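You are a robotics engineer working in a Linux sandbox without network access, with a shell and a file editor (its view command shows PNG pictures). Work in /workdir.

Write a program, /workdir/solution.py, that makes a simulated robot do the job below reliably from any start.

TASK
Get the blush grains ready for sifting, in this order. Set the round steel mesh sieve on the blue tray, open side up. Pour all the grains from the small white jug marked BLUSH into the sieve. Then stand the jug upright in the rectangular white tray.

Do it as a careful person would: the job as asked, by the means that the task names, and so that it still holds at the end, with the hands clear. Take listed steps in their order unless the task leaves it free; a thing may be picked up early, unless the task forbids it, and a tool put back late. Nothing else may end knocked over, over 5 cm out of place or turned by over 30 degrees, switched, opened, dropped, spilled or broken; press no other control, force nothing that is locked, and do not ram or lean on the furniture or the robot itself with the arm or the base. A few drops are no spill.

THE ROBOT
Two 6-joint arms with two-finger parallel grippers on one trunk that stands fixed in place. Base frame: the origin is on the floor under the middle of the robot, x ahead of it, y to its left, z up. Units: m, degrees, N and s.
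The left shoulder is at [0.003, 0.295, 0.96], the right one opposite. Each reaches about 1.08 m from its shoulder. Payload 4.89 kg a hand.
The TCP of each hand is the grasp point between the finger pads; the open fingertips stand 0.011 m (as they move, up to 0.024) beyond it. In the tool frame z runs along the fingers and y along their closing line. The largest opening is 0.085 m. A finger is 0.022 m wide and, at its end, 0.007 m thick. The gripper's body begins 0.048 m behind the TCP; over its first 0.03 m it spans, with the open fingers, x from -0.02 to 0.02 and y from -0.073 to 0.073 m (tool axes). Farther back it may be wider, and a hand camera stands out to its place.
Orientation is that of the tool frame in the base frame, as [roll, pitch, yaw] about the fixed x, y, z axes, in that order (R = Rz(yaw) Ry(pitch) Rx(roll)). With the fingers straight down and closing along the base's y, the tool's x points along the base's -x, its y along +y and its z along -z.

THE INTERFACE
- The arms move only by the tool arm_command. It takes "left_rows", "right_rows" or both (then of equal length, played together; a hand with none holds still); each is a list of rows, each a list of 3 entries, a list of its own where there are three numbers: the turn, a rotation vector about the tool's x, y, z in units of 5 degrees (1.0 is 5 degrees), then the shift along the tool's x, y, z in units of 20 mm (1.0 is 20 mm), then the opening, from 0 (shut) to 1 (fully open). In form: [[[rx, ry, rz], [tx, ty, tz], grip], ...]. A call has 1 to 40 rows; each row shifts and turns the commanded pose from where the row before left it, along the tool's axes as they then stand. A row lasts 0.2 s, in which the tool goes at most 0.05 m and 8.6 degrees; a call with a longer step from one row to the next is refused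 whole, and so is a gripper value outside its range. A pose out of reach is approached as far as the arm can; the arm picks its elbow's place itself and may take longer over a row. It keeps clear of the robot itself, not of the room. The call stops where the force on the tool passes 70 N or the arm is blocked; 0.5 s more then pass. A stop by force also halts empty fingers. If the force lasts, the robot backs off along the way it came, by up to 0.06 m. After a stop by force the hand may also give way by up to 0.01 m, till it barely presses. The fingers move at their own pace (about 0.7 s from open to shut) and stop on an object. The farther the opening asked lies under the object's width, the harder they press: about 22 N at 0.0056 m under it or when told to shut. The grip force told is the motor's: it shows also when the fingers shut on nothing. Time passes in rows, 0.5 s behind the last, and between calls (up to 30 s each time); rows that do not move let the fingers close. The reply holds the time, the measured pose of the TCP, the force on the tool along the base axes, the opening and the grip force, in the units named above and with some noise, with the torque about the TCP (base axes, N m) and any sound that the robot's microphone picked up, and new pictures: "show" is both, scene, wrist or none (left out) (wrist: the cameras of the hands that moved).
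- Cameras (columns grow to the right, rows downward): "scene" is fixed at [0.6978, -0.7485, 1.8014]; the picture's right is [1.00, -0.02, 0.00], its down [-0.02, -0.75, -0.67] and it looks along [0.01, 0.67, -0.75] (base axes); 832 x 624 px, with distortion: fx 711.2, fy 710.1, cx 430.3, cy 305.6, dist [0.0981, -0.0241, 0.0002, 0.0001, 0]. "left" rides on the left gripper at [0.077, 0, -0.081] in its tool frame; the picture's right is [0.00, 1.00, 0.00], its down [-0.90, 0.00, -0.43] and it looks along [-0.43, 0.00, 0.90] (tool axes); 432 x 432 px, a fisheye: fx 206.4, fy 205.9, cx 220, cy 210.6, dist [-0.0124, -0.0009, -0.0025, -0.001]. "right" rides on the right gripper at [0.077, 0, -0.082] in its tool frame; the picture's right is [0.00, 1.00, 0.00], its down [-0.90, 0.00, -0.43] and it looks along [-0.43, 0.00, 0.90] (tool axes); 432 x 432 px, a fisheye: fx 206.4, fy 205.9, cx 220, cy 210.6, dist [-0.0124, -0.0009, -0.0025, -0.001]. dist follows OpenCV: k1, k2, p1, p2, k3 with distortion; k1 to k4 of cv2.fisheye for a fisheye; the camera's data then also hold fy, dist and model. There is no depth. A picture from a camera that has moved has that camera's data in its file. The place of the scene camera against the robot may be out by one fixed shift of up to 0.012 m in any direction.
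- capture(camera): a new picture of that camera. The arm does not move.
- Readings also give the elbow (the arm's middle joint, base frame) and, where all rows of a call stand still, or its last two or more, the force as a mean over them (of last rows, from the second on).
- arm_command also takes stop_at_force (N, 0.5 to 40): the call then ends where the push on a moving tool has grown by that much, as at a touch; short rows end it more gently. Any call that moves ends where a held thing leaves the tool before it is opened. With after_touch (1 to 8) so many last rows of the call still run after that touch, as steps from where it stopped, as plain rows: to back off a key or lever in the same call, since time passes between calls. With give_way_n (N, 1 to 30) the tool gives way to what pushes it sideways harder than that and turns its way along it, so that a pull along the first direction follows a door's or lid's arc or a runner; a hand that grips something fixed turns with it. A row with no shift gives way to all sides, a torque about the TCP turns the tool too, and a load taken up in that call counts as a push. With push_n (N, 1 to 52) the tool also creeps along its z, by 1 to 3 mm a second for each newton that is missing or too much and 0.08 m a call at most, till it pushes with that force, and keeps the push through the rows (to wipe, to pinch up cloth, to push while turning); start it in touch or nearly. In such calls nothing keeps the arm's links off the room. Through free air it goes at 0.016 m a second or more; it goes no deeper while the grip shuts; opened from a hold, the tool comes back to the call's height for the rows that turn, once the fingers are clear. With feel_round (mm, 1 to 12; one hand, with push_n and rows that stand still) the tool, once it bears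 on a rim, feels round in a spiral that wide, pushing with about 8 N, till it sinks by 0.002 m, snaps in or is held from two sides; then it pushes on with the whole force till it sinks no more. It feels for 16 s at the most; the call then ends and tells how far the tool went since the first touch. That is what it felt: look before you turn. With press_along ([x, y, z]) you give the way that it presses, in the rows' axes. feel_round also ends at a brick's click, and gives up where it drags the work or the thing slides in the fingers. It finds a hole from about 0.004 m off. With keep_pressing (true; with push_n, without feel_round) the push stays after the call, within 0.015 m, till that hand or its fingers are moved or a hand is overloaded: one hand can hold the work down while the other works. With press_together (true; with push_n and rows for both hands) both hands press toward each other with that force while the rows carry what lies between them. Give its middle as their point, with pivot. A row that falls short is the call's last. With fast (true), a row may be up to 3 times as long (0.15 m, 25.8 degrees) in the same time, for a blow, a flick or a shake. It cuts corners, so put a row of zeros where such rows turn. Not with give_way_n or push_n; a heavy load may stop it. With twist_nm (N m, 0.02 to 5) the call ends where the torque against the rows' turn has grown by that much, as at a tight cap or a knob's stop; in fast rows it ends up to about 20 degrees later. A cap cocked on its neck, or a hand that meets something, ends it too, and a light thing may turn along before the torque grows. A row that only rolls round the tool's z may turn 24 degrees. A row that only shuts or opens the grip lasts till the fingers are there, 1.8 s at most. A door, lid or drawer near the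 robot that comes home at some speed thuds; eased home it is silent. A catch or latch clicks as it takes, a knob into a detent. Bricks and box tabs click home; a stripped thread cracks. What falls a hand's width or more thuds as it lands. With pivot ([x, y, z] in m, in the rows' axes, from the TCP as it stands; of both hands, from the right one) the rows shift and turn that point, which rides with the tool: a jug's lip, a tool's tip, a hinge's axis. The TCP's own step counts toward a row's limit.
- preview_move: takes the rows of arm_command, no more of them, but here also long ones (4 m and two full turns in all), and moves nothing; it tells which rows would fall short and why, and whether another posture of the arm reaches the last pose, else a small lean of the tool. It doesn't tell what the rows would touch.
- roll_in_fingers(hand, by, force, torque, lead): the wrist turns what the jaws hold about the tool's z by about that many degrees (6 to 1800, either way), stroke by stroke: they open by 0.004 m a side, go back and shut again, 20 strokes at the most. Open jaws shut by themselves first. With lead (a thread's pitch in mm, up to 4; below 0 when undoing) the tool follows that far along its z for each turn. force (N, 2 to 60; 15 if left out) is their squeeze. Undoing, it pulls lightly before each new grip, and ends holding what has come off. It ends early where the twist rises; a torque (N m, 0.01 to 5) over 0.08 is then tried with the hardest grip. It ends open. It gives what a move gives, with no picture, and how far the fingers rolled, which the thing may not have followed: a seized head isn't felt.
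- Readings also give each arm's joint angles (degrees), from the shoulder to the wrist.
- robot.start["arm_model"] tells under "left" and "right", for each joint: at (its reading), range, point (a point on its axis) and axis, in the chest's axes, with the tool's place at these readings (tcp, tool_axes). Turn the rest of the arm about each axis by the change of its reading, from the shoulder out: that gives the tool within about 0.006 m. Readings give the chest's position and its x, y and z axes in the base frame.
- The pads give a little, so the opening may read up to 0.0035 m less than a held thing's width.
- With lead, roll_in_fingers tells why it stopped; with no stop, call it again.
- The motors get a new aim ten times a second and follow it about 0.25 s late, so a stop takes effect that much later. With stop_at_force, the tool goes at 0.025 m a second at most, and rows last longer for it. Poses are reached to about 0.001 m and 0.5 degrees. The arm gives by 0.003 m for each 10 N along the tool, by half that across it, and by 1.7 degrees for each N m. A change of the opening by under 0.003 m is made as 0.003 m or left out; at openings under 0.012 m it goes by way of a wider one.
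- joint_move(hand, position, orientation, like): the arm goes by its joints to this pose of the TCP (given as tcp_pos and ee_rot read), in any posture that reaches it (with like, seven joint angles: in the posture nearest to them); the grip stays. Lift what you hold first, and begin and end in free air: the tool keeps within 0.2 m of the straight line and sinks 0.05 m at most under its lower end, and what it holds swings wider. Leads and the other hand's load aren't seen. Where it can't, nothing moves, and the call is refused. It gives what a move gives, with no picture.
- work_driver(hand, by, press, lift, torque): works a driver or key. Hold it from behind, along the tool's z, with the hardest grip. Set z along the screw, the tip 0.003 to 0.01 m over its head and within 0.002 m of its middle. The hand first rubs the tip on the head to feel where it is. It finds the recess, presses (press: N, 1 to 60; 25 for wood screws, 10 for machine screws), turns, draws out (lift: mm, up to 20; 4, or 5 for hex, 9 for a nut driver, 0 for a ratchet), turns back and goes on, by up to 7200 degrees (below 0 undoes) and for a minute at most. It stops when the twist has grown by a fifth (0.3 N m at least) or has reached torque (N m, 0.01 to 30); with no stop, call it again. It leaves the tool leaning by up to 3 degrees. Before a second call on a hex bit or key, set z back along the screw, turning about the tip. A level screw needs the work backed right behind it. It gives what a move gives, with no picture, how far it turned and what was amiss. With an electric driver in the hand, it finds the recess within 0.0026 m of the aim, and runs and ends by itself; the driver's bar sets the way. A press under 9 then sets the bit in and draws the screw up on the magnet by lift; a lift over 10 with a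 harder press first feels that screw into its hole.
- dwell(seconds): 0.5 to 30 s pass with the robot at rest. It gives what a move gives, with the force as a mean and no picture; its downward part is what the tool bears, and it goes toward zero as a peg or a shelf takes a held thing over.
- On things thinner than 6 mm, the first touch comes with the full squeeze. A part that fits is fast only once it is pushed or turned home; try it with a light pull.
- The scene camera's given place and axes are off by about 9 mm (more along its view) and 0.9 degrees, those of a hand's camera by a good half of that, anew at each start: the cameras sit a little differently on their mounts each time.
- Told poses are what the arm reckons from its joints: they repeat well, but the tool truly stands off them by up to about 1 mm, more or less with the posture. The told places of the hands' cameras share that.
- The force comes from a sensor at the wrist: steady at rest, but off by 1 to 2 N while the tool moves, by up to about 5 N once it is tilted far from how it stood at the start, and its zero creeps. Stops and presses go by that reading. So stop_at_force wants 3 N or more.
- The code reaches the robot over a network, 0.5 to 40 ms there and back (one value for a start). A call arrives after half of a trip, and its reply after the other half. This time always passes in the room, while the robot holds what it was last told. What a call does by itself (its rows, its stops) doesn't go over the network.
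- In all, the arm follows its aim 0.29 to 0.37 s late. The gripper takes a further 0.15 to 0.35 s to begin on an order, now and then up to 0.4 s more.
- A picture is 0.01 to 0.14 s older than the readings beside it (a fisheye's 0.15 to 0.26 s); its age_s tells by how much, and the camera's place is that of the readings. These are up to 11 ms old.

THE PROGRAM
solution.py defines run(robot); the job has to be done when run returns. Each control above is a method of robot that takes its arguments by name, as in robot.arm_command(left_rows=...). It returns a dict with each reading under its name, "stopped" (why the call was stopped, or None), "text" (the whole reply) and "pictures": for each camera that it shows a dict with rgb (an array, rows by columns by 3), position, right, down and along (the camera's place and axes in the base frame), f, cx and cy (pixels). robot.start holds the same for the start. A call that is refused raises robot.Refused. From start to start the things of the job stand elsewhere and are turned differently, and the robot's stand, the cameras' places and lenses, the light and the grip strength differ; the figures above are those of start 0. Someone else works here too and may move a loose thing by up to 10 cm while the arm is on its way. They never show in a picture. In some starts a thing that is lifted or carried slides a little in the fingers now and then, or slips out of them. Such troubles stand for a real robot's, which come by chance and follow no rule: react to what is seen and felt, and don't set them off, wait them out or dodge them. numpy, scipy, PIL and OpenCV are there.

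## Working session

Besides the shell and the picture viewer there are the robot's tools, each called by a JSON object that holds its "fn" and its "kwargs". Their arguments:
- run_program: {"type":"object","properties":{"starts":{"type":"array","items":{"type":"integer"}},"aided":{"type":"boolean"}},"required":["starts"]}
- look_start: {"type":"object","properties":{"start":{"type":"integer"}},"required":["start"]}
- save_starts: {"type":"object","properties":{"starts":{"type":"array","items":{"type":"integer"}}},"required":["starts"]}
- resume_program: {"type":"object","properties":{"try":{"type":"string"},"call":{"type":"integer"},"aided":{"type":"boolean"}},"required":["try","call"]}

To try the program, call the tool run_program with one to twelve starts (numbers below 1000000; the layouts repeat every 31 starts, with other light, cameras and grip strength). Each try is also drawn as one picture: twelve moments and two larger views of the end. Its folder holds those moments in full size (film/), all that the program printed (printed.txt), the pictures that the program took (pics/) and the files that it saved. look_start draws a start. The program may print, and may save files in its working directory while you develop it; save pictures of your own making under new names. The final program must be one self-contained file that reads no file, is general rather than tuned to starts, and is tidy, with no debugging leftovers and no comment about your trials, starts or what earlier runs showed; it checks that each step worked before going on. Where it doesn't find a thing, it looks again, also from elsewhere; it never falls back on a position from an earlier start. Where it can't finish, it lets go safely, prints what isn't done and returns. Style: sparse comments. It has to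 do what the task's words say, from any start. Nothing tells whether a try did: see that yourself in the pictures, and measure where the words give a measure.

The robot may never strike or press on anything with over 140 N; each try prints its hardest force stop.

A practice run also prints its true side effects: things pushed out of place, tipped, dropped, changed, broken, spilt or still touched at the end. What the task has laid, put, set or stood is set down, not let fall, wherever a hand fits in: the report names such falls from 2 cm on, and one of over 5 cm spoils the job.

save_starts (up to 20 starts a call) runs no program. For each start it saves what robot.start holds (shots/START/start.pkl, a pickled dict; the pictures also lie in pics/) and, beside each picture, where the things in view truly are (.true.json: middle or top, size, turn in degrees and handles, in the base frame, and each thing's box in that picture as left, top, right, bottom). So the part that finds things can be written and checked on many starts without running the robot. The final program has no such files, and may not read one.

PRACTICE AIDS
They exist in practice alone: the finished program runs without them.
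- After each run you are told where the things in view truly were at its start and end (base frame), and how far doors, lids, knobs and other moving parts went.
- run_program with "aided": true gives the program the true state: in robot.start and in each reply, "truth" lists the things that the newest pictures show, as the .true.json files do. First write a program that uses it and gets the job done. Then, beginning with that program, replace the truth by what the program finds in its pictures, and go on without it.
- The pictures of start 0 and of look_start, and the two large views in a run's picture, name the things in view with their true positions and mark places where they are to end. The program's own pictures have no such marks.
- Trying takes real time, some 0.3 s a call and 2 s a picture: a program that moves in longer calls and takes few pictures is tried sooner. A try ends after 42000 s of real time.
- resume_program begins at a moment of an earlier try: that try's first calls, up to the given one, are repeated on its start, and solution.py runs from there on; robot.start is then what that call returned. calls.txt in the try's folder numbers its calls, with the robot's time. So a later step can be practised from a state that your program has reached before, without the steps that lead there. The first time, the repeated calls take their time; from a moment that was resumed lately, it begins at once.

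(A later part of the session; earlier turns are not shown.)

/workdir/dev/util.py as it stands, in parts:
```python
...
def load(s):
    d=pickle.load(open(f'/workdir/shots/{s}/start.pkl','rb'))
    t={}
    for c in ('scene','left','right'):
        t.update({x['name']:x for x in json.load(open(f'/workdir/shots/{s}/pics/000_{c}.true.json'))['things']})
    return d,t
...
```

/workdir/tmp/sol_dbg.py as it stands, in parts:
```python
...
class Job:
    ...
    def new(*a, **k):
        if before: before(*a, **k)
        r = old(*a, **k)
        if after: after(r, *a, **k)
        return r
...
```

View /workdir/tmp/a.png

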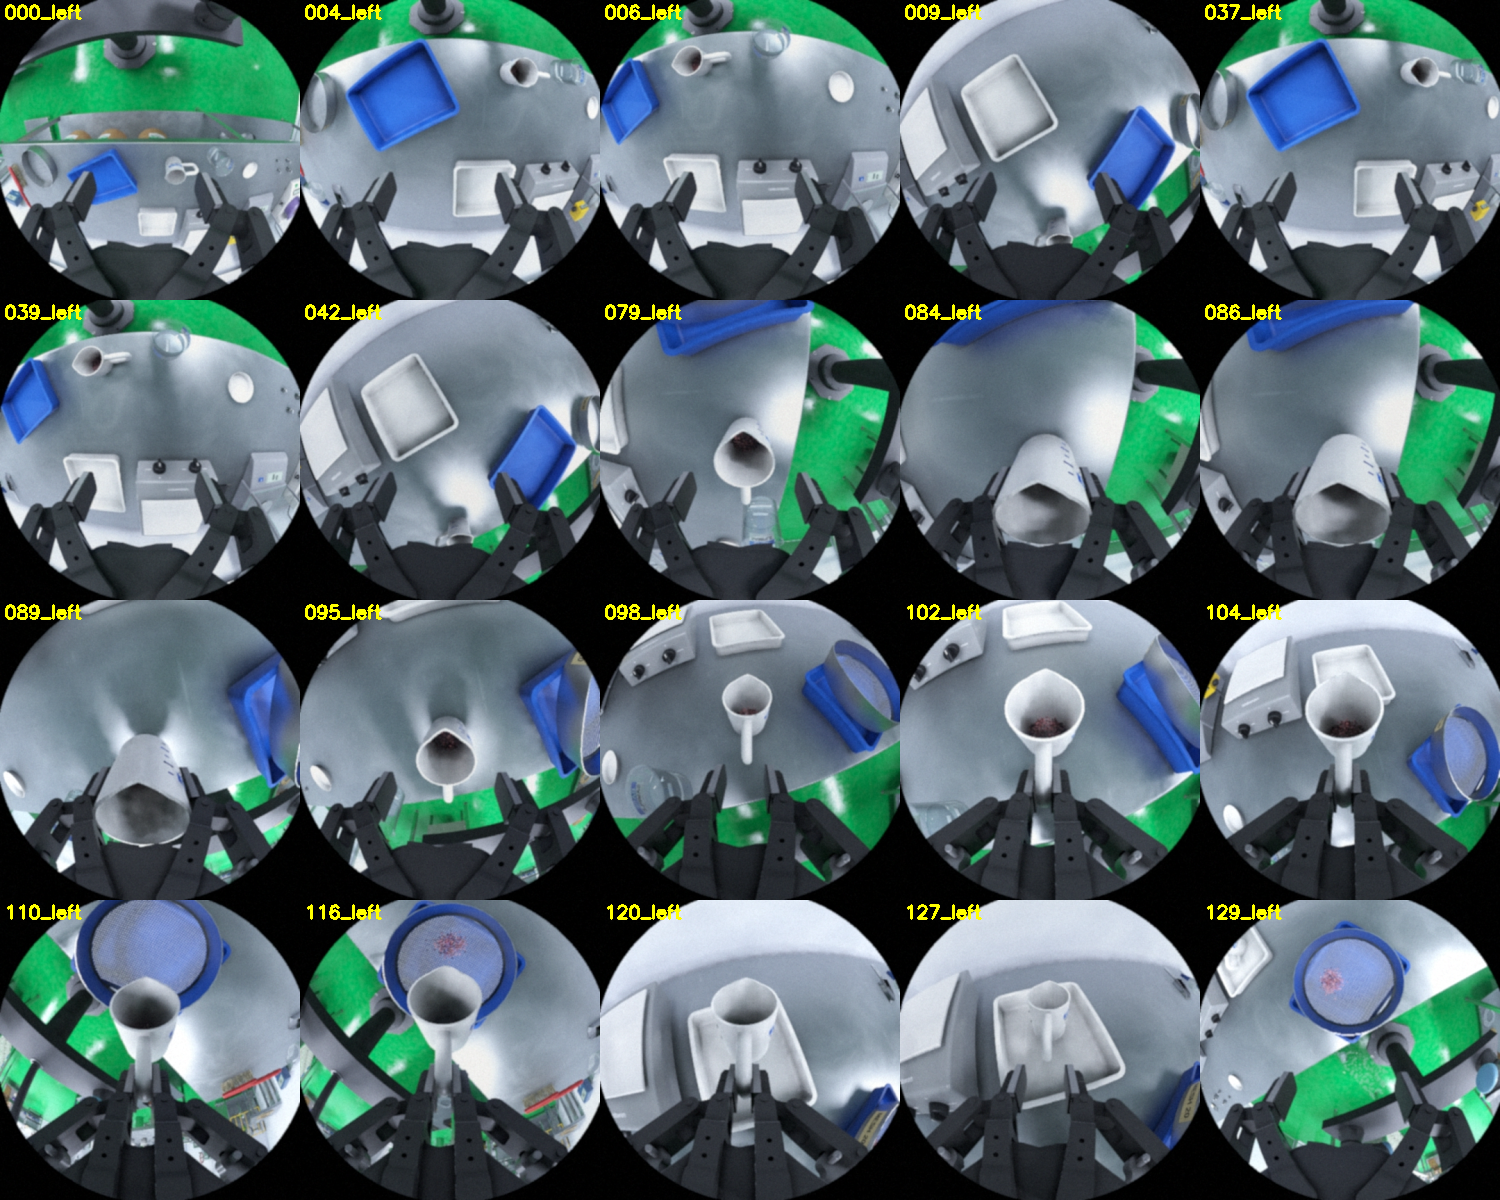

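```bash
cd /workdir; ls runs/038_start1090/film; sed -n 55,82p runs/038_start1090/calls.txt; python3 - <<'E'
from PIL import Image
import json
ims=[Image.open(f'runs/038_start1090/pics/{n}_left.png').resize((720,720)) for n in ('095','098','102','104')]
W=Image.new('RGB',(1440,1440))
for i,m in enumerate(ims): W.paste(m,((i%2)*720,(i//2)*720))
W.save('tmp/a.png')
for n in ('079','084','089','095','098','102','104','110'):
    d=json.load(open(f'runs/038_start1090/pics/{n}_left.json')); print(n,{k:d[k] for k in d if k in('position','along','t','time','age_s')})
E
```

```text
00_0s.png
01_22s.png
02_36s.png
03_69s.png
04_93s.png
05_107s.png
06_128s.png
07_144s.png
08_170s.png
09_218s.png
10_243s.png
11_276s.png
55 144.4 s arm_command
56 146.3 s arm_command
57 146.3 s capture
58 152.8 s arm_command
59 157.1 s arm_command
60 157.1 s capture
61 158.5 s arm_command
62 161.6 s arm_command
63 163.9 s arm_command
64 163.9 s capture
65 165.8 s arm_command
66 165.8 s capture
67 170.3 s arm_command
68 170.3 s capture
69 172.0 s arm_command
70 174.6 s arm_command
71 175.7 s dwell
72 177.1 s arm_command
73 179.0 s arm_command
74 179.0 s capture
75 188.3 s arm_command
76 188.3 s capture
77 189.8 s arm_command
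78 192.8 s arm_command
79 194.5 s arm_command
80 194.5 s capture
81 198.0 s arm_command
82 198.0 s capture
079 {'position': [0.6347, 0.1896, 1.0791], 'along': [-0.0386, 0.4301, -0.9019], 'age_s': 0.171}
084 {'position': [0.6364, 0.191, 1.0096], 'along': [-0.0387, 0.4291, -0.9024], 'age_s': 0.179}
089 {'position': [0.757, 0.2479, 1.0503], 'along': [-0.432, 0.1094, -0.8952], 'age_s': 0.185}
095 {'position': [0.7584, 0.2495, 1.0793], 'along': [-0.4306, 0.1098, -0.8959], 'age_s': 0.194}
098 {'position': [0.5847, 0.2943, 1.1074], 'along': [0.239, -0.0611, -0.9691], 'age_s': 0.167}
102 {'position': [0.6268, 0.2844, 1.0537], 'along': [0.246, -0.0686, -0.9668], 'age_s': 0.196}
104 {'position': [0.7125, 0.2837, 1.179], 'along': [0.2491, -0.0689, -0.966], 'age_s': 0.169}
110 {'position': [0.6997, 0.0401, 1.1697], 'along': [-0.3855, -0.565, -0.7295], 'age_s': 0.178}
```

View /workdir/tmp/a.png

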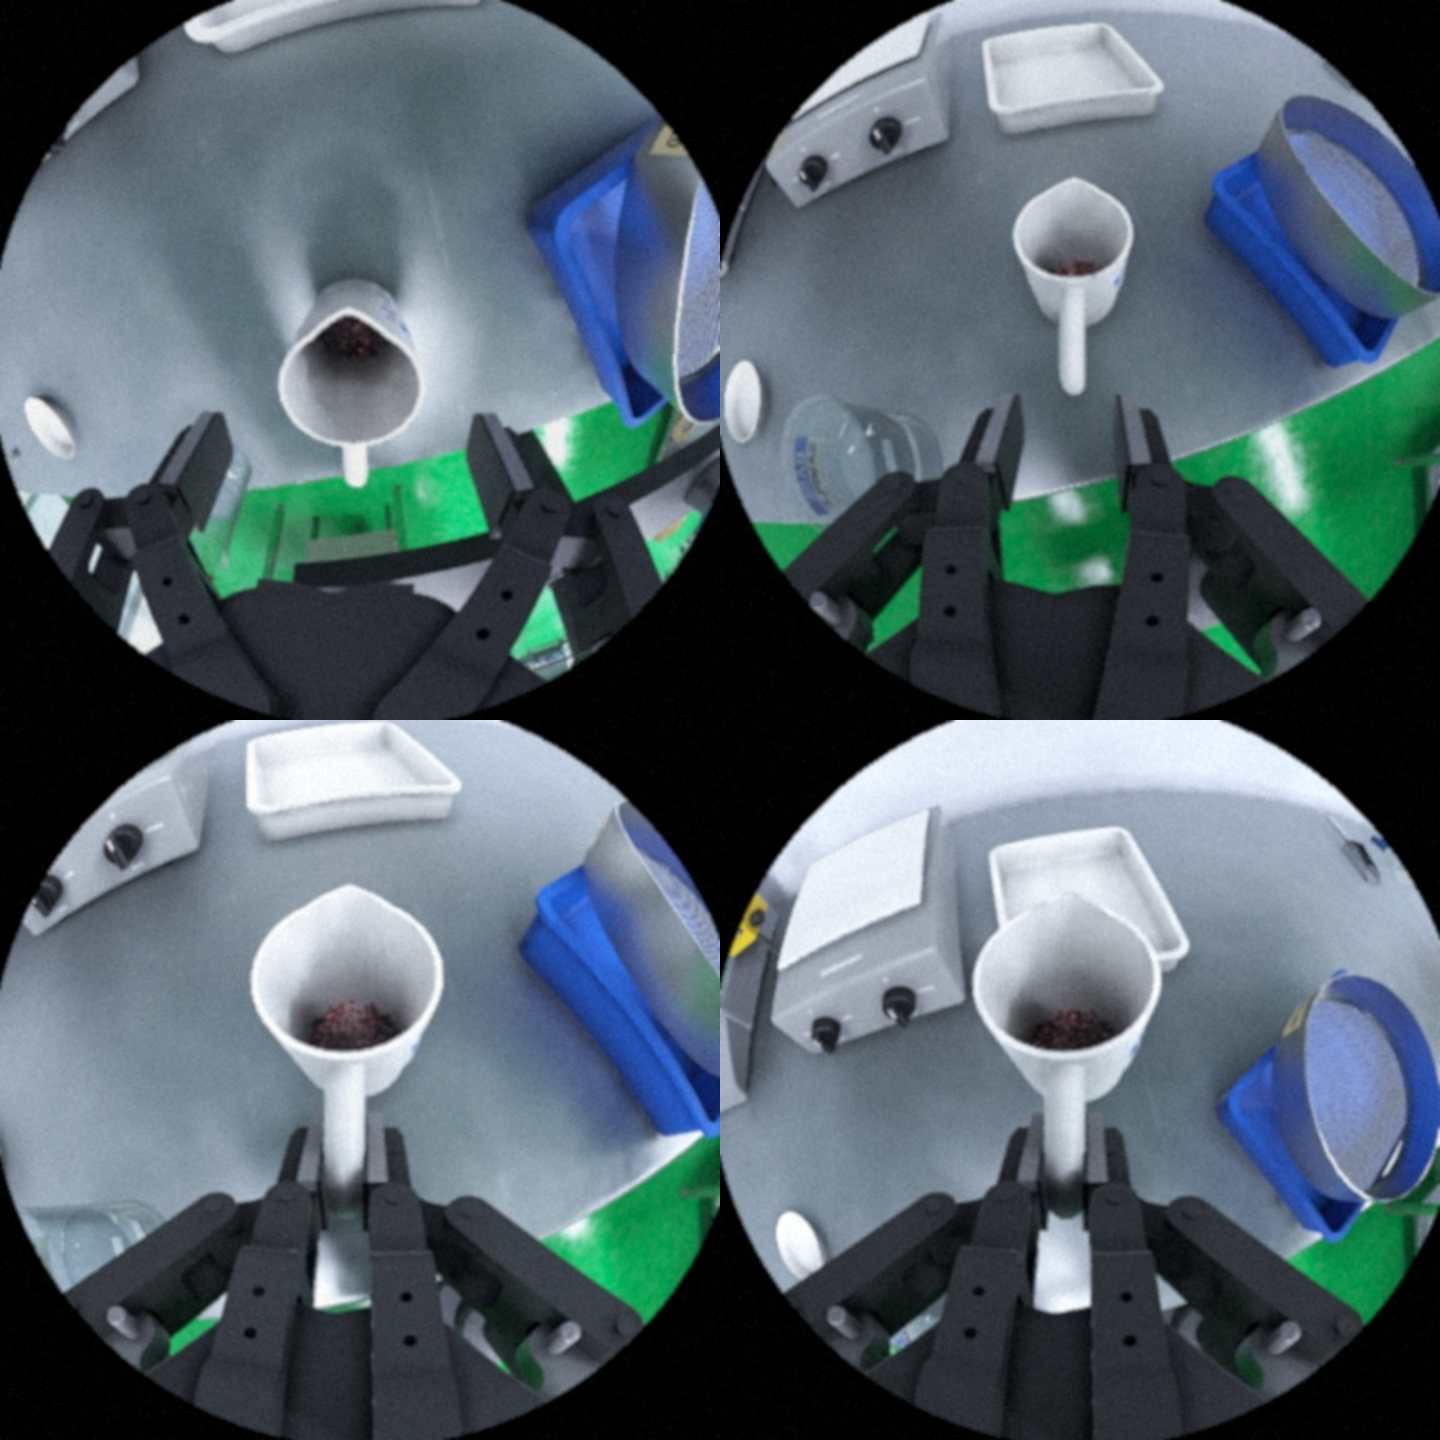

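```bash
cd /workdir; cat dev/p2c_map.py dev/p3_plan.py
```

```text
def hull(name, pose):
    """Points whose convex hull holds the thing."""
    if name == "sieve":
        top = circle(SIEVE_RADIUS, SIEVE_HEIGHT, 32)[0]
    elif name == "jug":
        top = np.vstack([jug_rim(JUG_RADIUS, 24)[0], [[-0.076, y, 0.072] for y in (-HANDLE_RADIUS, HANDLE_RADIUS)]])
    else:
        top = tray_rim(name, 0.0, 48)[0]
    return apply(pose, np.vstack([top, top * [1, 1, 0]]))


def opened(mask, radius):
    return cv2.morphologyEx(mask.astype(np.uint8), cv2.MORPH_OPEN, disc(radius)) > 0


class BenchMap:
    """Where the bench has been seen to be bare: smooth, and joined to the bench round the things of the job."""
    CELL, CORNER, SIZE = 0.003, np.array([0.3, -0.75]), (320, 530)

    def __init__(self, views, things):
        xy = self.CORNER + self.CELL * np.moveaxis(np.indices(self.SIZE), 0, -1)
        points = np.dstack([xy, np.full(self.SIZE, BENCH_HEIGHT)])
        hulls = [hull(name, pose) for name, pose in things.items()]
        rough = np.full(self.SIZE, np.inf)
        for view in views:
            tone = np.log(view.rgb + 30).mean(2)
            detail = np.abs(cv2.GaussianBlur(tone, (0, 0), 1.0) - cv2.GaussianBlur(tone, (0, 0), 2.2))
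            uv = view.project(points)
            seen = read(cv2.erode(view.behind(hulls).open, disc(2)), uv) > 0
            seen &= np.linalg.norm(points - view.eye, axis=-1) < 0.6
            detail = read(cv2.GaussianBlur(detail, (0, 0), 2.0), uv)
            if seen.any():
                usual = max(np.percentile(detail[seen], 30), 0.003)
                rough[seen] = np.minimum(rough, detail / usual)[seen]
        beside = np.min([gap_to(name, pose, points) for name, pose in things.items()], 0)
        smooth = (rough < 2.4) | (beside < 0.018) | (np.isinf(rough) & (beside < 0.06))
        parts = ndimage.label(opened(smooth, 10))[0]
        bare = np.isin(parts, parts[(beside < 0.002) & (parts > 0)]) | (beside < 0.018)
        bare = ndimage.binary_dilation(bare, iterations=8, mask=opened(smooth, 3))
        first = int(np.median(bare.argmax(0)[bare.any(0)]))
        self.front = self.CORNER[0] + self.CELL * first
        bare[:first + 4] = True
        bare = ~opened(~bare, 4)
        bare[max(first - 7, 0):first + 8] &= bare[first + 8]  # things may reach up to the bench's front edge
        self.distance = (ndimage.distance_transform_edt(bare) - ndimage.distance_transform_edt(~bare)) * self.CELL

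    def clutter(self, xy):
        """Distance from the nearest place where something unknown may stand."""
        cell = np.clip(np.round((xy - self.CORNER) / self.CELL).astype(int), 0, np.array(self.SIZE) - 1)
        return self.distance[cell[..., 0], cell[..., 1]] - 0.003


# ---------------------------------------------------------------- free space

def ring_of_balls(radius, z, count, size):
    return np.c_[radius * heading(np.arange(count) * 360.0 / count) + z * UP, np.full(count, size)]


BALLS = {"jug": np.vstack([ring_of_balls(0.024, z, 8, 0.007) for z in (0.007, 0.04, 0.073)]
                          + [[[0.034, 0, 0.076, 0.005], [-0.069, 0, 0.021, 0.008], [-0.05, 0, 0.021, 0.008]]]),
         "sieve": np.vstack([ring_of_balls(0.092, 0.008, 24, 0.008), ring_of_balls(0.05, 0.008, 8, 0.008)])}


def hand_balls(opening):
    half = opening / 2
    finger = np.array([[0, half + 0.003, 0.019 - 0.3 * half, 0.011], [0, half + 0.005, -0.012, 0.013],
                       [0, 0.6 * half + 0.028, -0.035, 0.019], [0, 0.2 * half + 0.045, -0.062, 0.021]])
    body = [[0, 0, -0.07, 0.028], [0, 0, -0.11, 0.044], [0, 0, -0.15, 0.043], [0, 0, -0.195, 0.044],
            [0, 0, -0.24, 0.05], [0, 0, -0.265, 0.046], [-0.047, 0.008, -0.092, 0.021], [-0.047, -0.008, -0.092, 0.021],
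            [-0.047, 0, -0.115, 0.024], [0.085, 0, -0.093, 0.024], [0.055, 0, -0.115, 0.015]]
    return np.vstack([finger, finger * [1, -1, 1, 1], body])


def carried(name, hold):
    """A held thing as balls in the tool frame."""
    return np.c_[apply(np.linalg.inv(hold), BALLS[name][:, :3]), BALLS[name][:, 3]]


def outline_distance(xy, half, corner):
    """Signed distance from a rounded rectangle; with half == corner it is a circle."""
    d = np.abs(xy) - (np.asarray(half) - corner)
    return np.linalg.norm(np.maximum(d, 0), axis=-1) + np.minimum(d.max(-1), 0) - corner


def slab_distance(beside, z, height):
    above = np.maximum(z - height, -z)
    return np.hypot(np.maximum(beside, 0), np.maximum(above, 0)) + np.minimum(np.maximum(beside, above), 0)


def gap_to(name, pose, points):
    local = (points - pose[:3, 3]) @ pose[:3, :3]
    xy, z = local[..., :2], local[..., 2]
    if name == "jug":
        body = outline_distance(xy, JUG_RADIUS, JUG_RADIUS)
        spout_to_handle = outline_distance(xy - JUG_MIDDLE[:2], (0.0575, 0.007), 0.007)
        return slab_distance(np.minimum(body, spout_to_handle), z, JUG_HEIGHT)
    if name == "sieve":
        d = outline_distance(xy, SIEVE_RADIUS, SIEVE_RADIUS)
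        return np.minimum(slab_distance(np.abs(d), z, SIEVE_HEIGHT), slab_distance(d, z, 0.005))
    d = outline_distance(xy, np.array(TRAYS[name][:2]) / 2, TRAY_CORNER)
    return np.minimum(slab_distance(np.abs(d + 0.009) - 0.009, z, TRAYS[name][2]), slab_distance(d, z, TRAY_FLOOR))


class Room:
    """The bench, the things of the job, and whatever part of the bench has not been seen to be bare."""

    def __init__(self, things, bench_map):
        self.things, self.map = things, bench_map

    def aside(self, points):
        """Distance from all that stands on the bench or behind it."""
        x, y, z = np.moveaxis(points, -1, 0)
        clutter = self.map.clutter(points[..., :2]) if self.map else np.full(z.shape, -1.0)
        gaps = [gap_to(name, pose, points) for name, pose in self.things.items()]
        gaps.append(slab_distance(clutter, z - BENCH_HEIGHT, CLUTTER_HEIGHT))
        # a wall, a shelf overhead, and tall apparatus at both ends
        gaps += [1.19 - x, np.maximum(0.9 - x, BENCH_HEIGHT + 0.5 - z), np.maximum(0.8 - x, 0.58 - np.abs(y))]
        return np.min(gaps, 0)

    def gap(self, points):
        return np.minimum(points[..., 2] - BENCH_HEIGHT, self.aside(points))

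    def spots(self, near, radius):
        """Bare places on the bench: near and roomy ones first."""
        steps = np.arange(-15, 16) * 0.025
        grid = np.array([[near[0] + a, near[1] + b, BENCH_HEIGHT] for a in steps for b in steps])
        spare = np.minimum(self.aside(grid + 0.03 * UP), grid[:, 0] - self.map.front) - radius
        cost = np.linalg.norm(grid - near, axis=1) - 3 * np.minimum(spare, 0.04)
        return grid[spare > 0][np.argsort(cost[spare > 0])]


# ---------------------------------------------------------------- planning

def retreat(grasp):
    return line(grasp, backed(grasp, APPROACH), n=4)


def handle_hold(tilt, skew=0.0):
    """The pinch on the jug's handle that puts the camera over the mouth."""
    return frame(tool_axes(skew, tilt, True), HANDLE_GRIP)


def body_holds(jug):
    """Holds across the jug: from above if it stands, leaning over the mouth if it lies; the centred ones first."""
    if lean(jug) < 45:
        ways = itertools.product((0, 15), (0, 180, 25, -25, 155, -155), (True, False))
    else:
        ways = itertools.product((50, 60, 40, 70, 90, 105, 125), [bearing(-jug[2, :3])], (True, False))
    holds = [frame(tool_axes(azimuth, tilt, ahead), 0.048 * UP - 0.007 * np.sin(np.radians(tilt)) * heading(azimuth))
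             for tilt, azimuth, ahead in ways]
    return [moved(hold, aside * hold[:3, 1]) for aside in (0.0, 0.008, -0.008) for hold in holds]


def shut_hold(grasp, hold):
    """The hold after the pads have shut, which turns the handle flat between them, or centres the jug."""
    if grasp is HANDLE:
        return frame(rot(UP, -90 - bearing(hold[:3, 1])) @ hold[:3, :3], hold[:3, 3])
    return moved(hold, -(hold[:3, 3] @ hold[:3, 1]) * hold[:3, 1]) if grasp is BODY else hold


class Planner:
    """Finds grasps and free paths for one arm. A hold is the tool's pose in the held thing's frame."""

    def __init__(self, kinematics):
        self.kin = kinematics

    def inward(self, point):
        return heading(bearing((self.kin.shoulder - point).T))

    def gaps(self, path, room, opening, load=None, slack=0.0):
        """At each pose, the gap between the room and the arm with its load; -1 if the path is out of reach.
        The first pose may lie beyond the limits by `slack`."""
        q, spare, points = self.kin.solve(path)
        excess = np.c_[self.kin.limits[:, 0] - q, q - self.kin.limits[:, 1], 3 - 1000 * spare].max(1)
        if excess.max() > np.clip(excess[0] + 0.01, 0, slack) or np.abs(np.diff(q, axis=0)).max(initial=0) > 40:
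            return np.full(len(path), -1.0)
        elbow, end, w1, w2 = np.moveaxis(points, 1, 0)
        links = [elbow + (end - elbow) * s for s in (0.2, 0.4, 0.55, 0.7, 0.85, 1.0)]
        links += [end + (w1 - end) * s for s in (-0.15, 0.35, 0.7, 1.0)] + [w1 + (w2 - w1) * s for s in (-0.2, 0.5)]
        balls = hand_balls(opening) if load is None else np.vstack([hand_balls(opening), load])
        gaps = [room.gap(np.stack(links, 1)) - 0.05, room.gap(apply(path, balls[:, :3])) - balls[:, 3]]
        if load is not None:
            gaps.append(apply(path, load[:, :3].mean(0))[..., 0] - room.map.front + 0.02)  # keep it over the bench
        return np.hstack(gaps).min(1)

    def roomy(self, path, room, opening, load=None):
        """Whether a path keeps the margin from the room or, near its ends, as much as these do."""
        gaps = self.gaps(path, room, opening, load, slack=SLACK)
        run = np.append(0, np.cumsum(np.linalg.norm(np.diff(path[:, :3, 3], axis=0), axis=1)))
        wanted = np.minimum(gaps[0] + run / 10, gaps[-1] + (run[-1] - run) / 10) - 0.005
        return gaps.min() > (-0.03 if load is None else 0.002) and (gaps > np.minimum(wanted, MARGIN)).all()

    def can_take(self, grasp, tool, room):
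        return self.gaps(retreat(tool), room, grasp.opening).min() > grasp.margin

    def can_lift(self, grasp, tool, room):
        path = line(tool, moved(tool, grasp.lift * UP))
        return self.can_take(grasp, tool, room) and self.gaps(path, room, grasp.widest).min() > 0

    def lift(self, grasp, start, hold, room):
        """A path up from the bench; the jug's slants away from the front edge, as far as the bench is bare."""
        free, top, load = moved(start, HOVER * UP), moved(start, grasp.lift * UP), carried(grasp.thing, hold)
        wanted = room.map.front + EDGE_MARGIN - start[0, 3] if grasp is HANDLE else 0.0
        for distance, way in itertools.product(np.arange(wanted, 0.015, -0.02), (0, 25, -25)):
            shift = distance * heading(way)
            path = line(free, moved(top, shift))
            bare = self.gaps(moved(free, shift)[None], room, grasp.widest, load)[0] > MARGIN
            if bare and self.roomy(path, room, grasp.widest, load):
                return path
        return line(start, top)

    def travel(self, A, B, room, opening):
        """A free path for the empty hand, by as few stops as will do."""
        def ways_out(T):
            raised = moved(T, max(BENCH_HEIGHT + 0.2 - T[2, 3], 0.03) * UP)
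            return [[], [raised], [backed(T, 0.08)], [moved(raised, [-0.1, -0.3 * T[1, 3], 0])]]

        middles = [[]] + [[frame(tool_axes(0), self.kin.shoulder * [1, y, 1] + [0.45, 0, 0.22])] for y in (1.0, 0.3)]
        for stops in sorted((sum(way, []) for way in itertools.product(ways_out(A), middles, ways_out(B))), key=len):
            q, spare, _ = self.kin.solve(np.array([A, *stops, B]))
            if spare[1:].min() > 0:
                path = self.kin.poses(np.vstack([q[:1]] + [np.linspace(a, b, 25)[1:] for a, b in zip(q, q[1:])]))
                if self.roomy(path, room, opening):
                    return path
        return None

    def viewpoint(self, start, point, room):
        """A tool pose from which the camera sees a place on the bench from near by."""
        for distance, tilt, turn, ahead in itertools.product((0.26, 0.34), (0, 20, 40), (0, -30, 30), (False, True)):
            R = tool_axes(bearing(-self.inward(point)) + turn, tilt, ahead)
            goal = frame(R, point - R @ (CAMERA_PLACE + [0, 0, distance]))
            free = self.gaps(goal[None], room, FULL_OPENING)[0] > MARGIN
            if free and self.travel(start, goal, room, FULL_OPENING) is not None:
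                return goal
        return None

    def swing(self, A, B, room, opening, load, pivot, window):
        """A free path between tool poses that turns the load about the vertical, and tilts it within the window."""
        s = np.linspace(0, 1, 41)
        w = np.interp(s, window, (0, 1))
        short = wrap(bearing(B[:3, 1]) - bearing(A[:3, 1]))
        rest = Rotation.from_matrix(A[:3, :3].T @ rot(UP, -short) @ B[:3, :3]).as_rotvec()
        a, b = apply(A, pivot)[0], apply(B, pivot)[0]
        straight = a + np.c_[s, s, w] * (b - a)
        bulge = self.inward(straight) * np.sin(np.pi * s)[:, None]
        for turn in (short, short - np.copysign(360, short)):
            R = rot(UP, s * turn) @ A[:3, :3] @ Rotation.from_rotvec(w[:, None] * rest).as_matrix()
            for bow in (0.0, 0.05, 0.1, 0.17, 0.25):
                path = frame(R, straight + bow * bulge - R @ pivot)
                if self.roomy(path, room, opening, load):
                    return path
        return None

    def route(self, grasp, start, hold, room, stands):
        """A path that brings a lifted thing to where it can be lowered onto one of the stands, and that stand."""
        load = carried(grasp.thing, hold)

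        def raised(tool, height):
            lowest = (apply(tool, load[:, :3])[:, 2] - load[:, 3]).min()
            return moved(tool, max(BENCH_HEIGHT + height - lowest, 0) * UP)

        lifts = {height: line(start, raised(start, height)) for height in (0.04, 0.08, 0.125, 0.145)}
        lifts = {height: up for height, up in lifts.items() if self.gaps(up, room, grasp.widest, slack=SLACK).min() > 0}
        for stand in (stand for stand in stands if self.can_take(grasp, stand @ hold, room)):
            over = moved(stand @ hold, HOVER * UP)
            for (height, up), short in itertools.product(lifts.items(), (0.0, 0.03, 0.06)):
                down = line(moved(raised(over, height), short * self.inward(over[:3, 3])), over)
                if self.gaps(down, room, grasp.widest, load).min() < 0.004:
                    continue
                for window in ((0.0, 0.5), (0.3, 1.0)):
                    path = self.swing(up[-1], down[0], room, grasp.widest, load, load[:, :3].mean(0), window)
                    if path is not None:
                        return np.vstack([up, path]), stand
        return None

    def first_hold(self, grasp, pose, holds, room, stands):
        """The first of the holds with which a thing can be taken and brought to one of the stands."""
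        for hold in holds:
            lifted, shut = moved(pose @ hold, grasp.lift * UP), shut_hold(grasp, hold)
            if self.can_lift(grasp, pose @ hold, room) and self.route(grasp, lifted, shut, room, stands):
                return hold
        return None

    def wall_holds(self, sieve, goal):
        """Pinches of the sieve's wall, the easiest first."""
        toward, found = bearing(self.inward(sieve[:3, 3]) @ sieve[:3, :3]), []
        for around, tilt, ahead in itertools.product(range(-180, 180, 15), (0, 15, -15), (False, True)):
            spot = (SIEVE_RADIUS - SIEVE_WALL / 2) * heading(toward + around) + (SIEVE_HEIGHT - 0.011) * UP
            hold = frame(tool_axes(toward + around + 90, tilt, ahead), spot)
            q, spare, _ = self.kin.solve(np.array([sieve, goal]) @ hold)
            effort = abs(around) / 90 + abs(tilt) / 10 + np.abs(q[:, 5]).max() / 200 + max(0.06 - spare.min(), 0) * 30
            found.append((effort, hold))
        return by_cost(found)

    def tips(self, hold, room, facing, firsts, last):
        """Yields (angles, tool path) for tipping the jug with its lip low over the sieve, the gentlest first."""
        sieve, load = room.things["sieve"][:3, 3], carried("jug", hold)
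        ways = itertools.product(range(-180, 180, 10), firsts, (0.0, 0.02, 0.04), (0.015, 0.03))
        for turn, first, short, rise in sorted(ways, key=lambda way: (np.abs(way) / [60, 30, 0.016, 0.008]).sum()):
            azimuth, angles = facing + turn, np.append(np.arange(first, last, 5.0), last)
            R = rot(UP, azimuth) @ rot([0, 1, 0], angles)
            spot = sieve + short * self.inward(sieve) - 0.012 * heading(azimuth) + (SIEVE_HEIGHT + rise) * UP
            sag = (JUG_HEIGHT + 0.008) * np.maximum(np.cos(np.radians(angles)), 0.0)
            path = frame(R, spot + sag[:, None] * UP - R @ LIP) @ hold
            if self.gaps(path, room, HANDLE.widest, load).min() > 0.009:
                yield angles, path

    def pour(self, start, hold, room, firsts=FIRST_TIPS, last=POUR_ANGLES[0]):
        """(path to the sieve, tipping angles, tipping path), or None."""
        unhold, load = np.linalg.inv(hold), carried("jug", hold)
        facing = bearing((start @ unhold)[:3, 1]) - 90
        for angles, tip in itertools.islice(self.tips(hold, room, facing, firsts, last), 60):
            path = self.swing(start, tip[0], room, HANDLE.widest, load, apply(unhold, LIP)[0], (0.5, 1.0))
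            if path is not None:
                return path, angles, tip
        return None

    def tray_stands(self, hold, room):
        """Poses of the jug in the white tray that the arm can reach, the roomiest first."""
        tray, load, found = room.things["white"][:3, 3], carried("jug", hold), []
        inward = self.inward(tray)
        for turn, short in itertools.product(range(-60, 61, 5), (0.0, 0.01, 0.02, 0.03, 0.04)):
            middle = upright(*(tray + TRAY_FLOOR * UP + short * inward), bearing(-inward) + turn)
            jug = middle @ frame(np.eye(3), -JUG_MIDDLE)
            down = line(moved(jug, 0.05 * UP), moved(jug, 0.016 * UP), n=2) @ hold
            gap = min(self.gaps(down, room, HANDLE.widest, load).min(),
                      self.gaps(retreat(jug @ hold), room, HANDLE.opening).min())
            if gap > HANDLE.margin:
                spare = self.kin.solve(down)[1].min()
                found.append((short / 8 + abs(turn) * 1e-5 - min(gap, 0.015) - min(spare, 0.02) / 2, jug))
        return by_cost(found)[:12]

    def handle_tilts(self, room, full):
        """Tilts of the hand on the handle with which the job can go on; first those with which it can be ended."""
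        ending = [tilt for tilt in HANDLE_TILTS if self.tray_stands(handle_hold(tilt), room)]
        if not full:
            return ending
        return [tilt for tilt in ending + [tilt for tilt in HANDLE_TILTS if tilt not in ending]
                if any(self.tips(handle_hold(tilt), room, 0, FIRST_TIPS[-1:], POUR_ANGLES[0]))]

    def handle_grip(self, jug, room, tilts=HANDLE_TILTS):
        """A hold on the jug's handle; None if the jug lies or the handle is turned away."""
        holds = [handle_hold(tilt, skew) for tilt in tilts for skew in (0, 8, -8, 14, -14) if lean(jug) < 30]
        return next((hold for hold in holds if self.can_lift(HANDLE, jug @ hold, room)), None)

    def bench_stands(self, name, pose, room):
        """Upright poses on the bare bench near a thing's present one, the least turned first."""
        spots = room.spots(pose[:3, 3], SIEVE_RADIUS + 0.015 if name == "sieve" else 0.06)[:120:3]
        turns = sorted(range(-180, 180, 30), key=abs)
        return [upright(*spot, bearing(pose[:3, 1]) - 90 + turn) for spot in spots for turn in turns]

    def handy_stands(self, pose, room, still_lying=False):
        """Poses of the jug on the bare bench in which this arm gets at its handle or, still lying, can right it."""
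        grasp, shape, hold = HANDLE, np.eye(4), handle_hold(HANDLE_TILTS[0])
        if still_lying:
            R = rot(UP, 180 - bearing(pose[:3, 2])) @ pose[:3, :3]
            shape = frame(R, [JUG_HEIGHT / 2, 0, (BALLS["jug"][:, 3] - BALLS["jug"][:, :3] @ R[2]).max()])
            grasp, hold = BODY, body_holds(shape)[0]
        poses = (upright(*spot, bearing(-self.inward(spot)) + turn) @ shape
                 for spot in room.spots(pose[:3, 3], 0.06)[:120:2] for turn in (0, 25, -25, 50, -50))
        return list(itertools.islice((jug for jug in poses if self.can_lift(grasp, jug @ hold, room)), 20))
```

```bash
cd /workdir; cat dev/p5_job.py
```

```text
# ---------------------------------------------------------------- the job

class Job:
    """Does the first step that is still open; after any trouble it looks over the whole bench again."""

    def __init__(self, robot):
        self.scene = Scene()
        self.hands = [Hand(robot, side, self.scene) for side in SIDES]
        self.failures = (Trouble, robot.Refused, ValueError, cv2.error)
        self.surveys = self.pours = 0
        self.emptied = self.inspected = self.grains_seen = False

    def next_step(self):
        if self.scene.map is None:
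            return self.survey if self.surveys < MOST_VAIN_SURVEYS else None
        if not self.scene.sieve_seated():
            return self.seat_sieve
        if self.must_pour() or not self.scene.jug_stands_in_tray():
            return self.serve_jug
        return None if self.inspected else self.inspect

    def must_pour(self):
        return not self.emptied and self.pours < 2

    def nearest(self, name):
        return sorted(self.hands, key=lambda hand: np.linalg.norm(hand.kin.shoulder - self.scene.things[name][:3, 3]))

    def alone(self, hand):
        """Parks the other hand, so that this one has the bench to itself."""
        for other in self.hands:
            if other is not hand:
                other.park()
        self.inspected = False
        return hand

    def survey(self):
        """Finds all the things, from other places than before if the last survey led to nothing."""
        shift = 0.04 * (heading(180.0 + 100 * self.surveys) - UP) if self.surveys else np.zeros(3)
        self.surveys += 1
        views = [view for hand in self.hands for view in self.alone(hand).survey(shift)]
        for name in NAMES:
            try:
                self.scene.locate(name, views)
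            except Trouble:
                if name not in self.scene.things:
                    raise
                self.alone(self.nearest(name)[0]).look_at(name)
        self.scene.map = BenchMap(views, self.scene.things)
        self.scene.front = self.scene.map.front

    def take(self, hand, grasp, choose):
        self.alone(hand).grip(grasp, choose)
        self.surveys = 0
        hand.lift()

    def move(self, grasp, holds, choices, *base):
        """Takes a thing by one of `holds(hand)` to the first of the `choices` of stands that a hand gets it to."""
        name, scene = grasp.thing, self.scene

        def hold_for(hand, stands):
            return hand.plan.first_hold(grasp, scene.things[name], holds(hand), scene.room(name), stands())

        ways = ((hand, stands) for stands in choices for hand in self.nearest(name))
        able = (way for way in ways if hold_for(*way) is not None)
        hand, stands = need(next(able, None), f"neither hand can move the {NAMES[name]}")
        self.take(hand, grasp, lambda: hold_for(hand, stands))
        hand.set_down(stands, *base)

    def seat_sieve(self):
        things, seats = self.scene.things, self.scene.seats
        self.move(WALL, lambda hand: hand.plan.wall_holds(things["sieve"], seats()[0]), [seats], "blue")

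    def turn_jug(self, taker):
        """Stands the jug on the bench so that the hand `taker` gets at its handle; a fallen one may take two moves."""
        things, room = self.scene.things, self.scene.room("jug")
        choices = [lambda: taker.plan.handy_stands(things["jug"], room)]
        if lean(things["jug"]) > 45:
            choices += [lambda: taker.plan.bench_stands("jug", things["jug"], room),
                        lambda: taker.plan.handy_stands(things["jug"], room, still_lying=True)]
        self.move(BODY, lambda hand: body_holds(things["jug"]), choices)

    def serve_jug(self):
        scene = self.scene
        ways = ((hand, hand.plan.handle_tilts(scene.room("jug"), self.must_pour())) for hand in self.nearest("white"))
        hand, tilts = need(next((way for way in ways if way[1]), None), "neither hand reaches the jug's next place")

        def choose():
            return hand.plan.handle_grip(scene.things["jug"], scene.room("jug"), tilts)

        if choose() is None:
            return self.turn_jug(hand)
        self.take(hand, HANDLE, choose)
        if self.must_pour():
            self.emptied = hand.pour()
            self.pours += 1
        hand.set_down(lambda: hand.plan.tray_stands(hand.hold, hand.room()), "white")

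    def inspect(self):
        hand = self.alone(self.nearest("jug")[0])
        view = hand.look_at("sieve")
        self.scene.track("blue", view)
        self.grains_seen = self.scene.grains_in("sieve", view)
        self.inspected = True

    def work(self):
        for step in itertools.islice(iter(self.next_step, None), MOST_STEPS):
            try:
                step()
            except self.failures as trouble:
                print(f"Trouble: {trouble}")
                self.with_both_hands(Hand.let_go)
                self.scene.map = None
        self.with_both_hands(Hand.park)

    def with_both_hands(self, action):
        for hand in self.hands:
            try:
                action(hand)
            except self.failures as trouble:
                print(f"Trouble: {trouble}")

    def not_done(self):
        if len(self.scene.things) < len(NAMES):
            return [f"the {NAMES[name]} wasn't found" for name in NAMES if name not in self.scene.things]
        checks = {"the sieve isn't on the blue tray": self.scene.sieve_seated(),
                  "the jug isn't poured out": self.emptied,
                  "no grains were seen in the sieve": self.grains_seen,
                  "the jug doesn't stand in the white tray": self.scene.jug_stands_in_tray()}
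        return [text for text, holds in checks.items() if not holds]


def run(robot):
    job = Job(robot)
    job.work()
    open_points = job.not_done()
    print("Not done: " + "; ".join(open_points) if open_points else "Done.")
```

{"fn": "save_starts", "kwargs": {"starts": [1090,1059,1091]}}

```text
shots/1090: start.pkl, pics/000_scene.true.json, pics/000_right.true.json, pics/000_left.true.json
shots/1059: start.pkl, pics/000_scene.true.json, pics/000_right.true.json, pics/000_left.true.json
shots/1091: start.pkl, pics/000_scene.true.json, pics/000_right.true.json, pics/000_left.true.json
```

```bash
cd /workdir; cat dev/offline.py; cat dev/p1_base.py
```

```text
import sys,json,cv2,pickle,glob,time,numpy as np
sys.path.insert(0,'/workdir')
from solution import *
def cam_of(p): return frame(Rotation.from_matrix(np.array([p[k] for k in ('right','down','along')]).T).as_matrix(),p['position'])
class Try:
    def __init__(s,run):
        s.dir=f'/workdir/runs/{run}/pics/'; s.start=pickle.load(open(f'/workdir/shots/{run.split("start")[1]}/start.pkl','rb')); s.C={}; s.M={}
        for side in SIDES:
            T=frame(Rotation.from_euler('xyz',s.start[side+'_ee_rot'],degrees=True).as_matrix(),s.start[side+'_tcp_pos'])
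            s.C[side]=np.linalg.inv(T)@cam_of(json.load(open(s.dir+f'000_{side}.json'))); s.M[side]=np.eye(4)
            s.M[side]=find_mount(s.view(f'000_{side}',0.085))[0]
    def view(s,n,opening=0.085):
        p=json.load(open(s.dir+n+'.json')); p['rgb']=cv2.imread(s.dir+n+'.png')[:,:,::-1]; side=n[4:]
        return View(p,cam_of(p)@np.linalg.inv(s.C[side]),opening,s.M[side])
def drawn(v,items,label=''):
    im=np.ascontiguousarray(v.rgb[:,:,::-1].astype(np.uint8))
    for n,P,col in items:
        for u in v.outline(MODELS[n],P)[1]: cv2.circle(im,tuple(np.round(u).astype(int).tolist()),1,col,-1)
    cv2.putText(im,label,(4,16),0,0.5,(0,255,255),1); return im
"""Set the sieve on the blue tray, pour the jug's grains into it, stand the jug in the white tray."""
import collections
import copy
import itertools

import cv2
import numpy as np
from scipy import ndimage
from scipy.spatial.transform import Rotation, Slerp

UP = np.array([0.0, 0.0, 1.0])
SIDES = ("left", "right")
NAMES = {"sieve": "sieve", "jug": "jug", "blue": "blue tray", "white": "white tray"}

BENCH_HEIGHT = 0.88
SIEVE_RADIUS, SIEVE_HEIGHT, SIEVE_WALL = 0.1, 0.05, 0.003
JUG_RADIUS, JUG_HEIGHT, JUG_FOOT_RADIUS = 0.03, 0.08, 0.0275
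LIP = np.array([0.038, 0.0, JUG_HEIGHT])  # jug frame: origin under the axis, x toward the spout
JUG_MIDDLE = np.array([-0.0195, 0.0, 0.0])  # halfway between the spout's tip and the handle's back
HANDLE_GRIP = np.array([-0.062, 0.0, 0.062])
HANDLE_RADIUS = 0.006
TRAYS = {"blue": (0.231, 0.181, 0.05), "white": (0.212, 0.172, 0.04)}
TRAY_FLOOR, TRAY_CORNER, TRAY_LIP = 0.004, 0.016, 0.0085
CLUTTER_HEIGHT = 0.105

FULL_OPENING = 0.085
CAMERA_PLACE = np.array([0.077, 0.0, -0.081])
LOOKOUTS = ((0.66, 0.12, 0), (0.68, 0.38, 0), (0.86, 0.16, 20))  # the camera's x and |y|, and the hand's tilt
MOST_STEPS, MOST_VAIN_SURVEYS = 36, 6
APPROACH, HOVER, MARGIN, EDGE_MARGIN = 0.07, 0.025, 0.015, 0.14
SLACK = 7.0  # how far a measured pose may lie beyond the planner's limits (degrees, mm)
MOST_SAG = 0.014  # of the sieve in the fingers; beyond it the pinch may give way
HANDLE_TILTS = (40, 35, 45, 30, 50)
FIRST_TIPS, POUR_ANGLES = (10, 30, 45, 60, 75), (125, 135, 145)

Grasp = collections.namedtuple("Grasp", "thing opening narrowest widest margin lift")
WALL = Grasp("sieve", 0.036, 0.0012, 0.009, 0.006, 0.08)
HANDLE = Grasp("jug", 0.034, 0.008, 0.016, 0.004, 0.125)
BODY = Grasp("jug", FULL_OPENING, 0.048, 0.066, 0.002, 0.04)


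class Trouble(Exception):
    """A step went wrong; the job looks again and retries."""


# ---------------------------------------------------------------- geometry

def rot(axis, degrees):
    return Rotation.from_rotvec(np.multiply.outer(np.radians(degrees), np.asarray(axis, float))).as_matrix()


def frame(R, p):
    R, p = np.asarray(R, float), np.asarray(p, float)
    T = np.zeros(np.broadcast_shapes(R.shape[:-2], p.shape[:-1]) + (4, 4))
    T[..., :3, :3], T[..., :3, 3], T[..., 3, 3] = R, p, 1.0
    return T


def apply(T, points):
    return np.asarray(points) @ np.swapaxes(T[..., :3, :3], -1, -2) + T[..., None, :3, 3]


def moved(T, shift):
    return frame(T[..., :3, :3], T[..., :3, 3] + shift)


def backed(T, distance):
    return moved(T, -distance * T[:3, 2])


def upright(x, y, z, yaw):
    return frame(rot(UP, yaw), [x, y, z])


def lying(side):
    """The jug lying on one side and its handle, with its mouth toward x."""
    return frame(rot([0, 1, 0], 88) @ rot(UP, -109 * side), [-JUG_HEIGHT / 2, 0, JUG_FOOT_RADIUS])


def heading(degrees):
    a = np.radians(degrees)
    return np.stack([np.cos(a), np.sin(a), 0 * a], -1)


def bearing(v):
    return np.degrees(np.arctan2(v[1], v[0]))


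def wrap(degrees):
    return (degrees + 180.0) % 360.0 - 180.0


def lean(T):
    return np.degrees(np.arccos(np.clip(T[2, 2], -1, 1)))


def apart(A, B):
    """Distance and angle between two poses."""
    turn = Rotation.from_matrix(A[:3, :3].T @ B[:3, :3]).magnitude()
    return np.linalg.norm(A[:3, 3] - B[:3, 3]), np.degrees(turn)


def by_cost(options):
    return [option for _, option in sorted(options, key=lambda pair: pair[0])]


def tool_axes(azimuth, tilt=0.0, camera_ahead=False):
    """Fingers down and leaning by `tilt` toward `azimuth`, closing across that direction."""
    R = rot(UP, azimuth) @ rot([0, 1, 0], 180.0 - tilt)
    return R @ rot(UP, 180.0) if camera_ahead else R


def line(*stops, n=8):
    """Poses along straight legs through the stops."""
    stops = np.array(stops)
    return sample(stops, np.linspace(0, len(stops) - 1, n * (len(stops) - 1) + 1))


def sample(path, at):
    index = np.arange(len(path))
    at = np.clip(at, 0, index[-1])
    R = Slerp(index, Rotation.from_matrix(path[:, :3, :3]))(at).as_matrix()
    return frame(R, np.stack([np.interp(at, index, path[:, k, 3]) for k in range(3)], -1))


class Kinematics:
    """Closed-form kinematics of one arm, elbow up; the left arm is solved as a mirrored right one."""

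    def __init__(self, start, side):
        model = start["arm_model"][side]
        p, axes = np.array(model["point"]), np.array(model["axis"])
        self.mirror = np.array([1.0, -1.0 if side == "left" else 1.0, 1.0])
        self.shoulder = np.array(start["chest position"]) + p[0]
        self.upper = np.linalg.norm(np.cross(p[3] - p[1], axes[1]))
        self.fore = np.linalg.norm(np.cross(p[4] - p[3], axes[1]))
        self.offset = abs((p[5] - p[0]) @ axes[1])
        self.wrist = abs((p[6] - p[5]) @ axes[5])
        self.hand = abs((np.array(model["tcp"]) - p[5]) @ axes[6])
        self.limits = np.array(model["range"])[[0, 1, 3, 4, 5, 6]] + [4.0, -4.0]
        self.limits[4] = 22.0, 158.0  # away from the wrist's singular poses

    def solve(self, poses):
        """Joint angles, spare reach, and the points elbow, forearm's end, wrist 1 and wrist 2."""
        m = self.mirror
        x, z = poses[:, :3, 0] * m, poses[:, :3, 2] * m
        w2 = (poses[:, :3, 3] - self.shoulder) * m - self.hand * z
        flat = np.maximum(np.hypot(w2[:, 0], w2[:, 1]), self.offset + 1e-6)
        q1 = np.arctan2(w2[:, 1], w2[:, 0]) - np.arcsin(self.offset / flat)
        h = heading(np.degrees(q1))
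        n = np.cross(UP, h)
        q5 = np.arccos(np.clip((z * n).sum(1), -1, 1))
        e = np.cross(z, n) / np.maximum(np.sin(q5), 1e-9)[:, None]
        q6 = np.arctan2((np.cross(x, e) * z).sum(1), -(e * x).sum(1))
        w1 = w2 - self.wrist * e
        out, up = (w1 * h).sum(1), w1[:, 2]
        span = np.hypot(out, up)
        q3 = np.arccos(np.clip((span ** 2 - self.upper ** 2 - self.fore ** 2) / (2 * self.upper * self.fore), -1, 1))
        q2 = np.arctan2(out, up) - np.arctan2(self.fore * np.sin(q3), self.upper + self.fore * np.cos(q3))
        q4 = q2 + q3 + np.pi / 2 - np.arctan2((e * h).sum(1), e[:, 2])
        q = np.degrees(np.stack([q1, q2, q3, q4, q5, q6], -1))
        q[:, 3] = 100 + wrap(q[:, 3] - 100)
        elbow = self.upper * (np.sin(q2)[:, None] * h + np.cos(q2)[:, None] * UP)
        points = np.stack([elbow, w1 - self.offset * n, w1, w2], 1) * m + self.shoulder
        return q, self.upper + self.fore - span, points

    def poses(self, q):
        h = heading(q[:, 0])
        n = np.cross(UP, h)
        _, q2, q3, q4, q5, q6 = np.radians(q).T[:, :, None]

        def link(a):
            return np.sin(a) * h + np.cos(a) * UP

        e = link(q2 + q3 - q4 + np.pi / 2)
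        z = np.sin(q5) * np.cross(n, e) + np.cos(q5) * n
        x = -np.cos(q6) * e - np.sin(q6) * np.cross(z, e)
        p = self.upper * link(q2) + self.fore * link(q2 + q3) + self.offset * n + self.wrist * e + self.hand * z
        x, z = x * self.mirror, z * self.mirror
        return frame(np.stack([x, np.cross(z, x), z], -1), p * self.mirror + self.shoulder)
```

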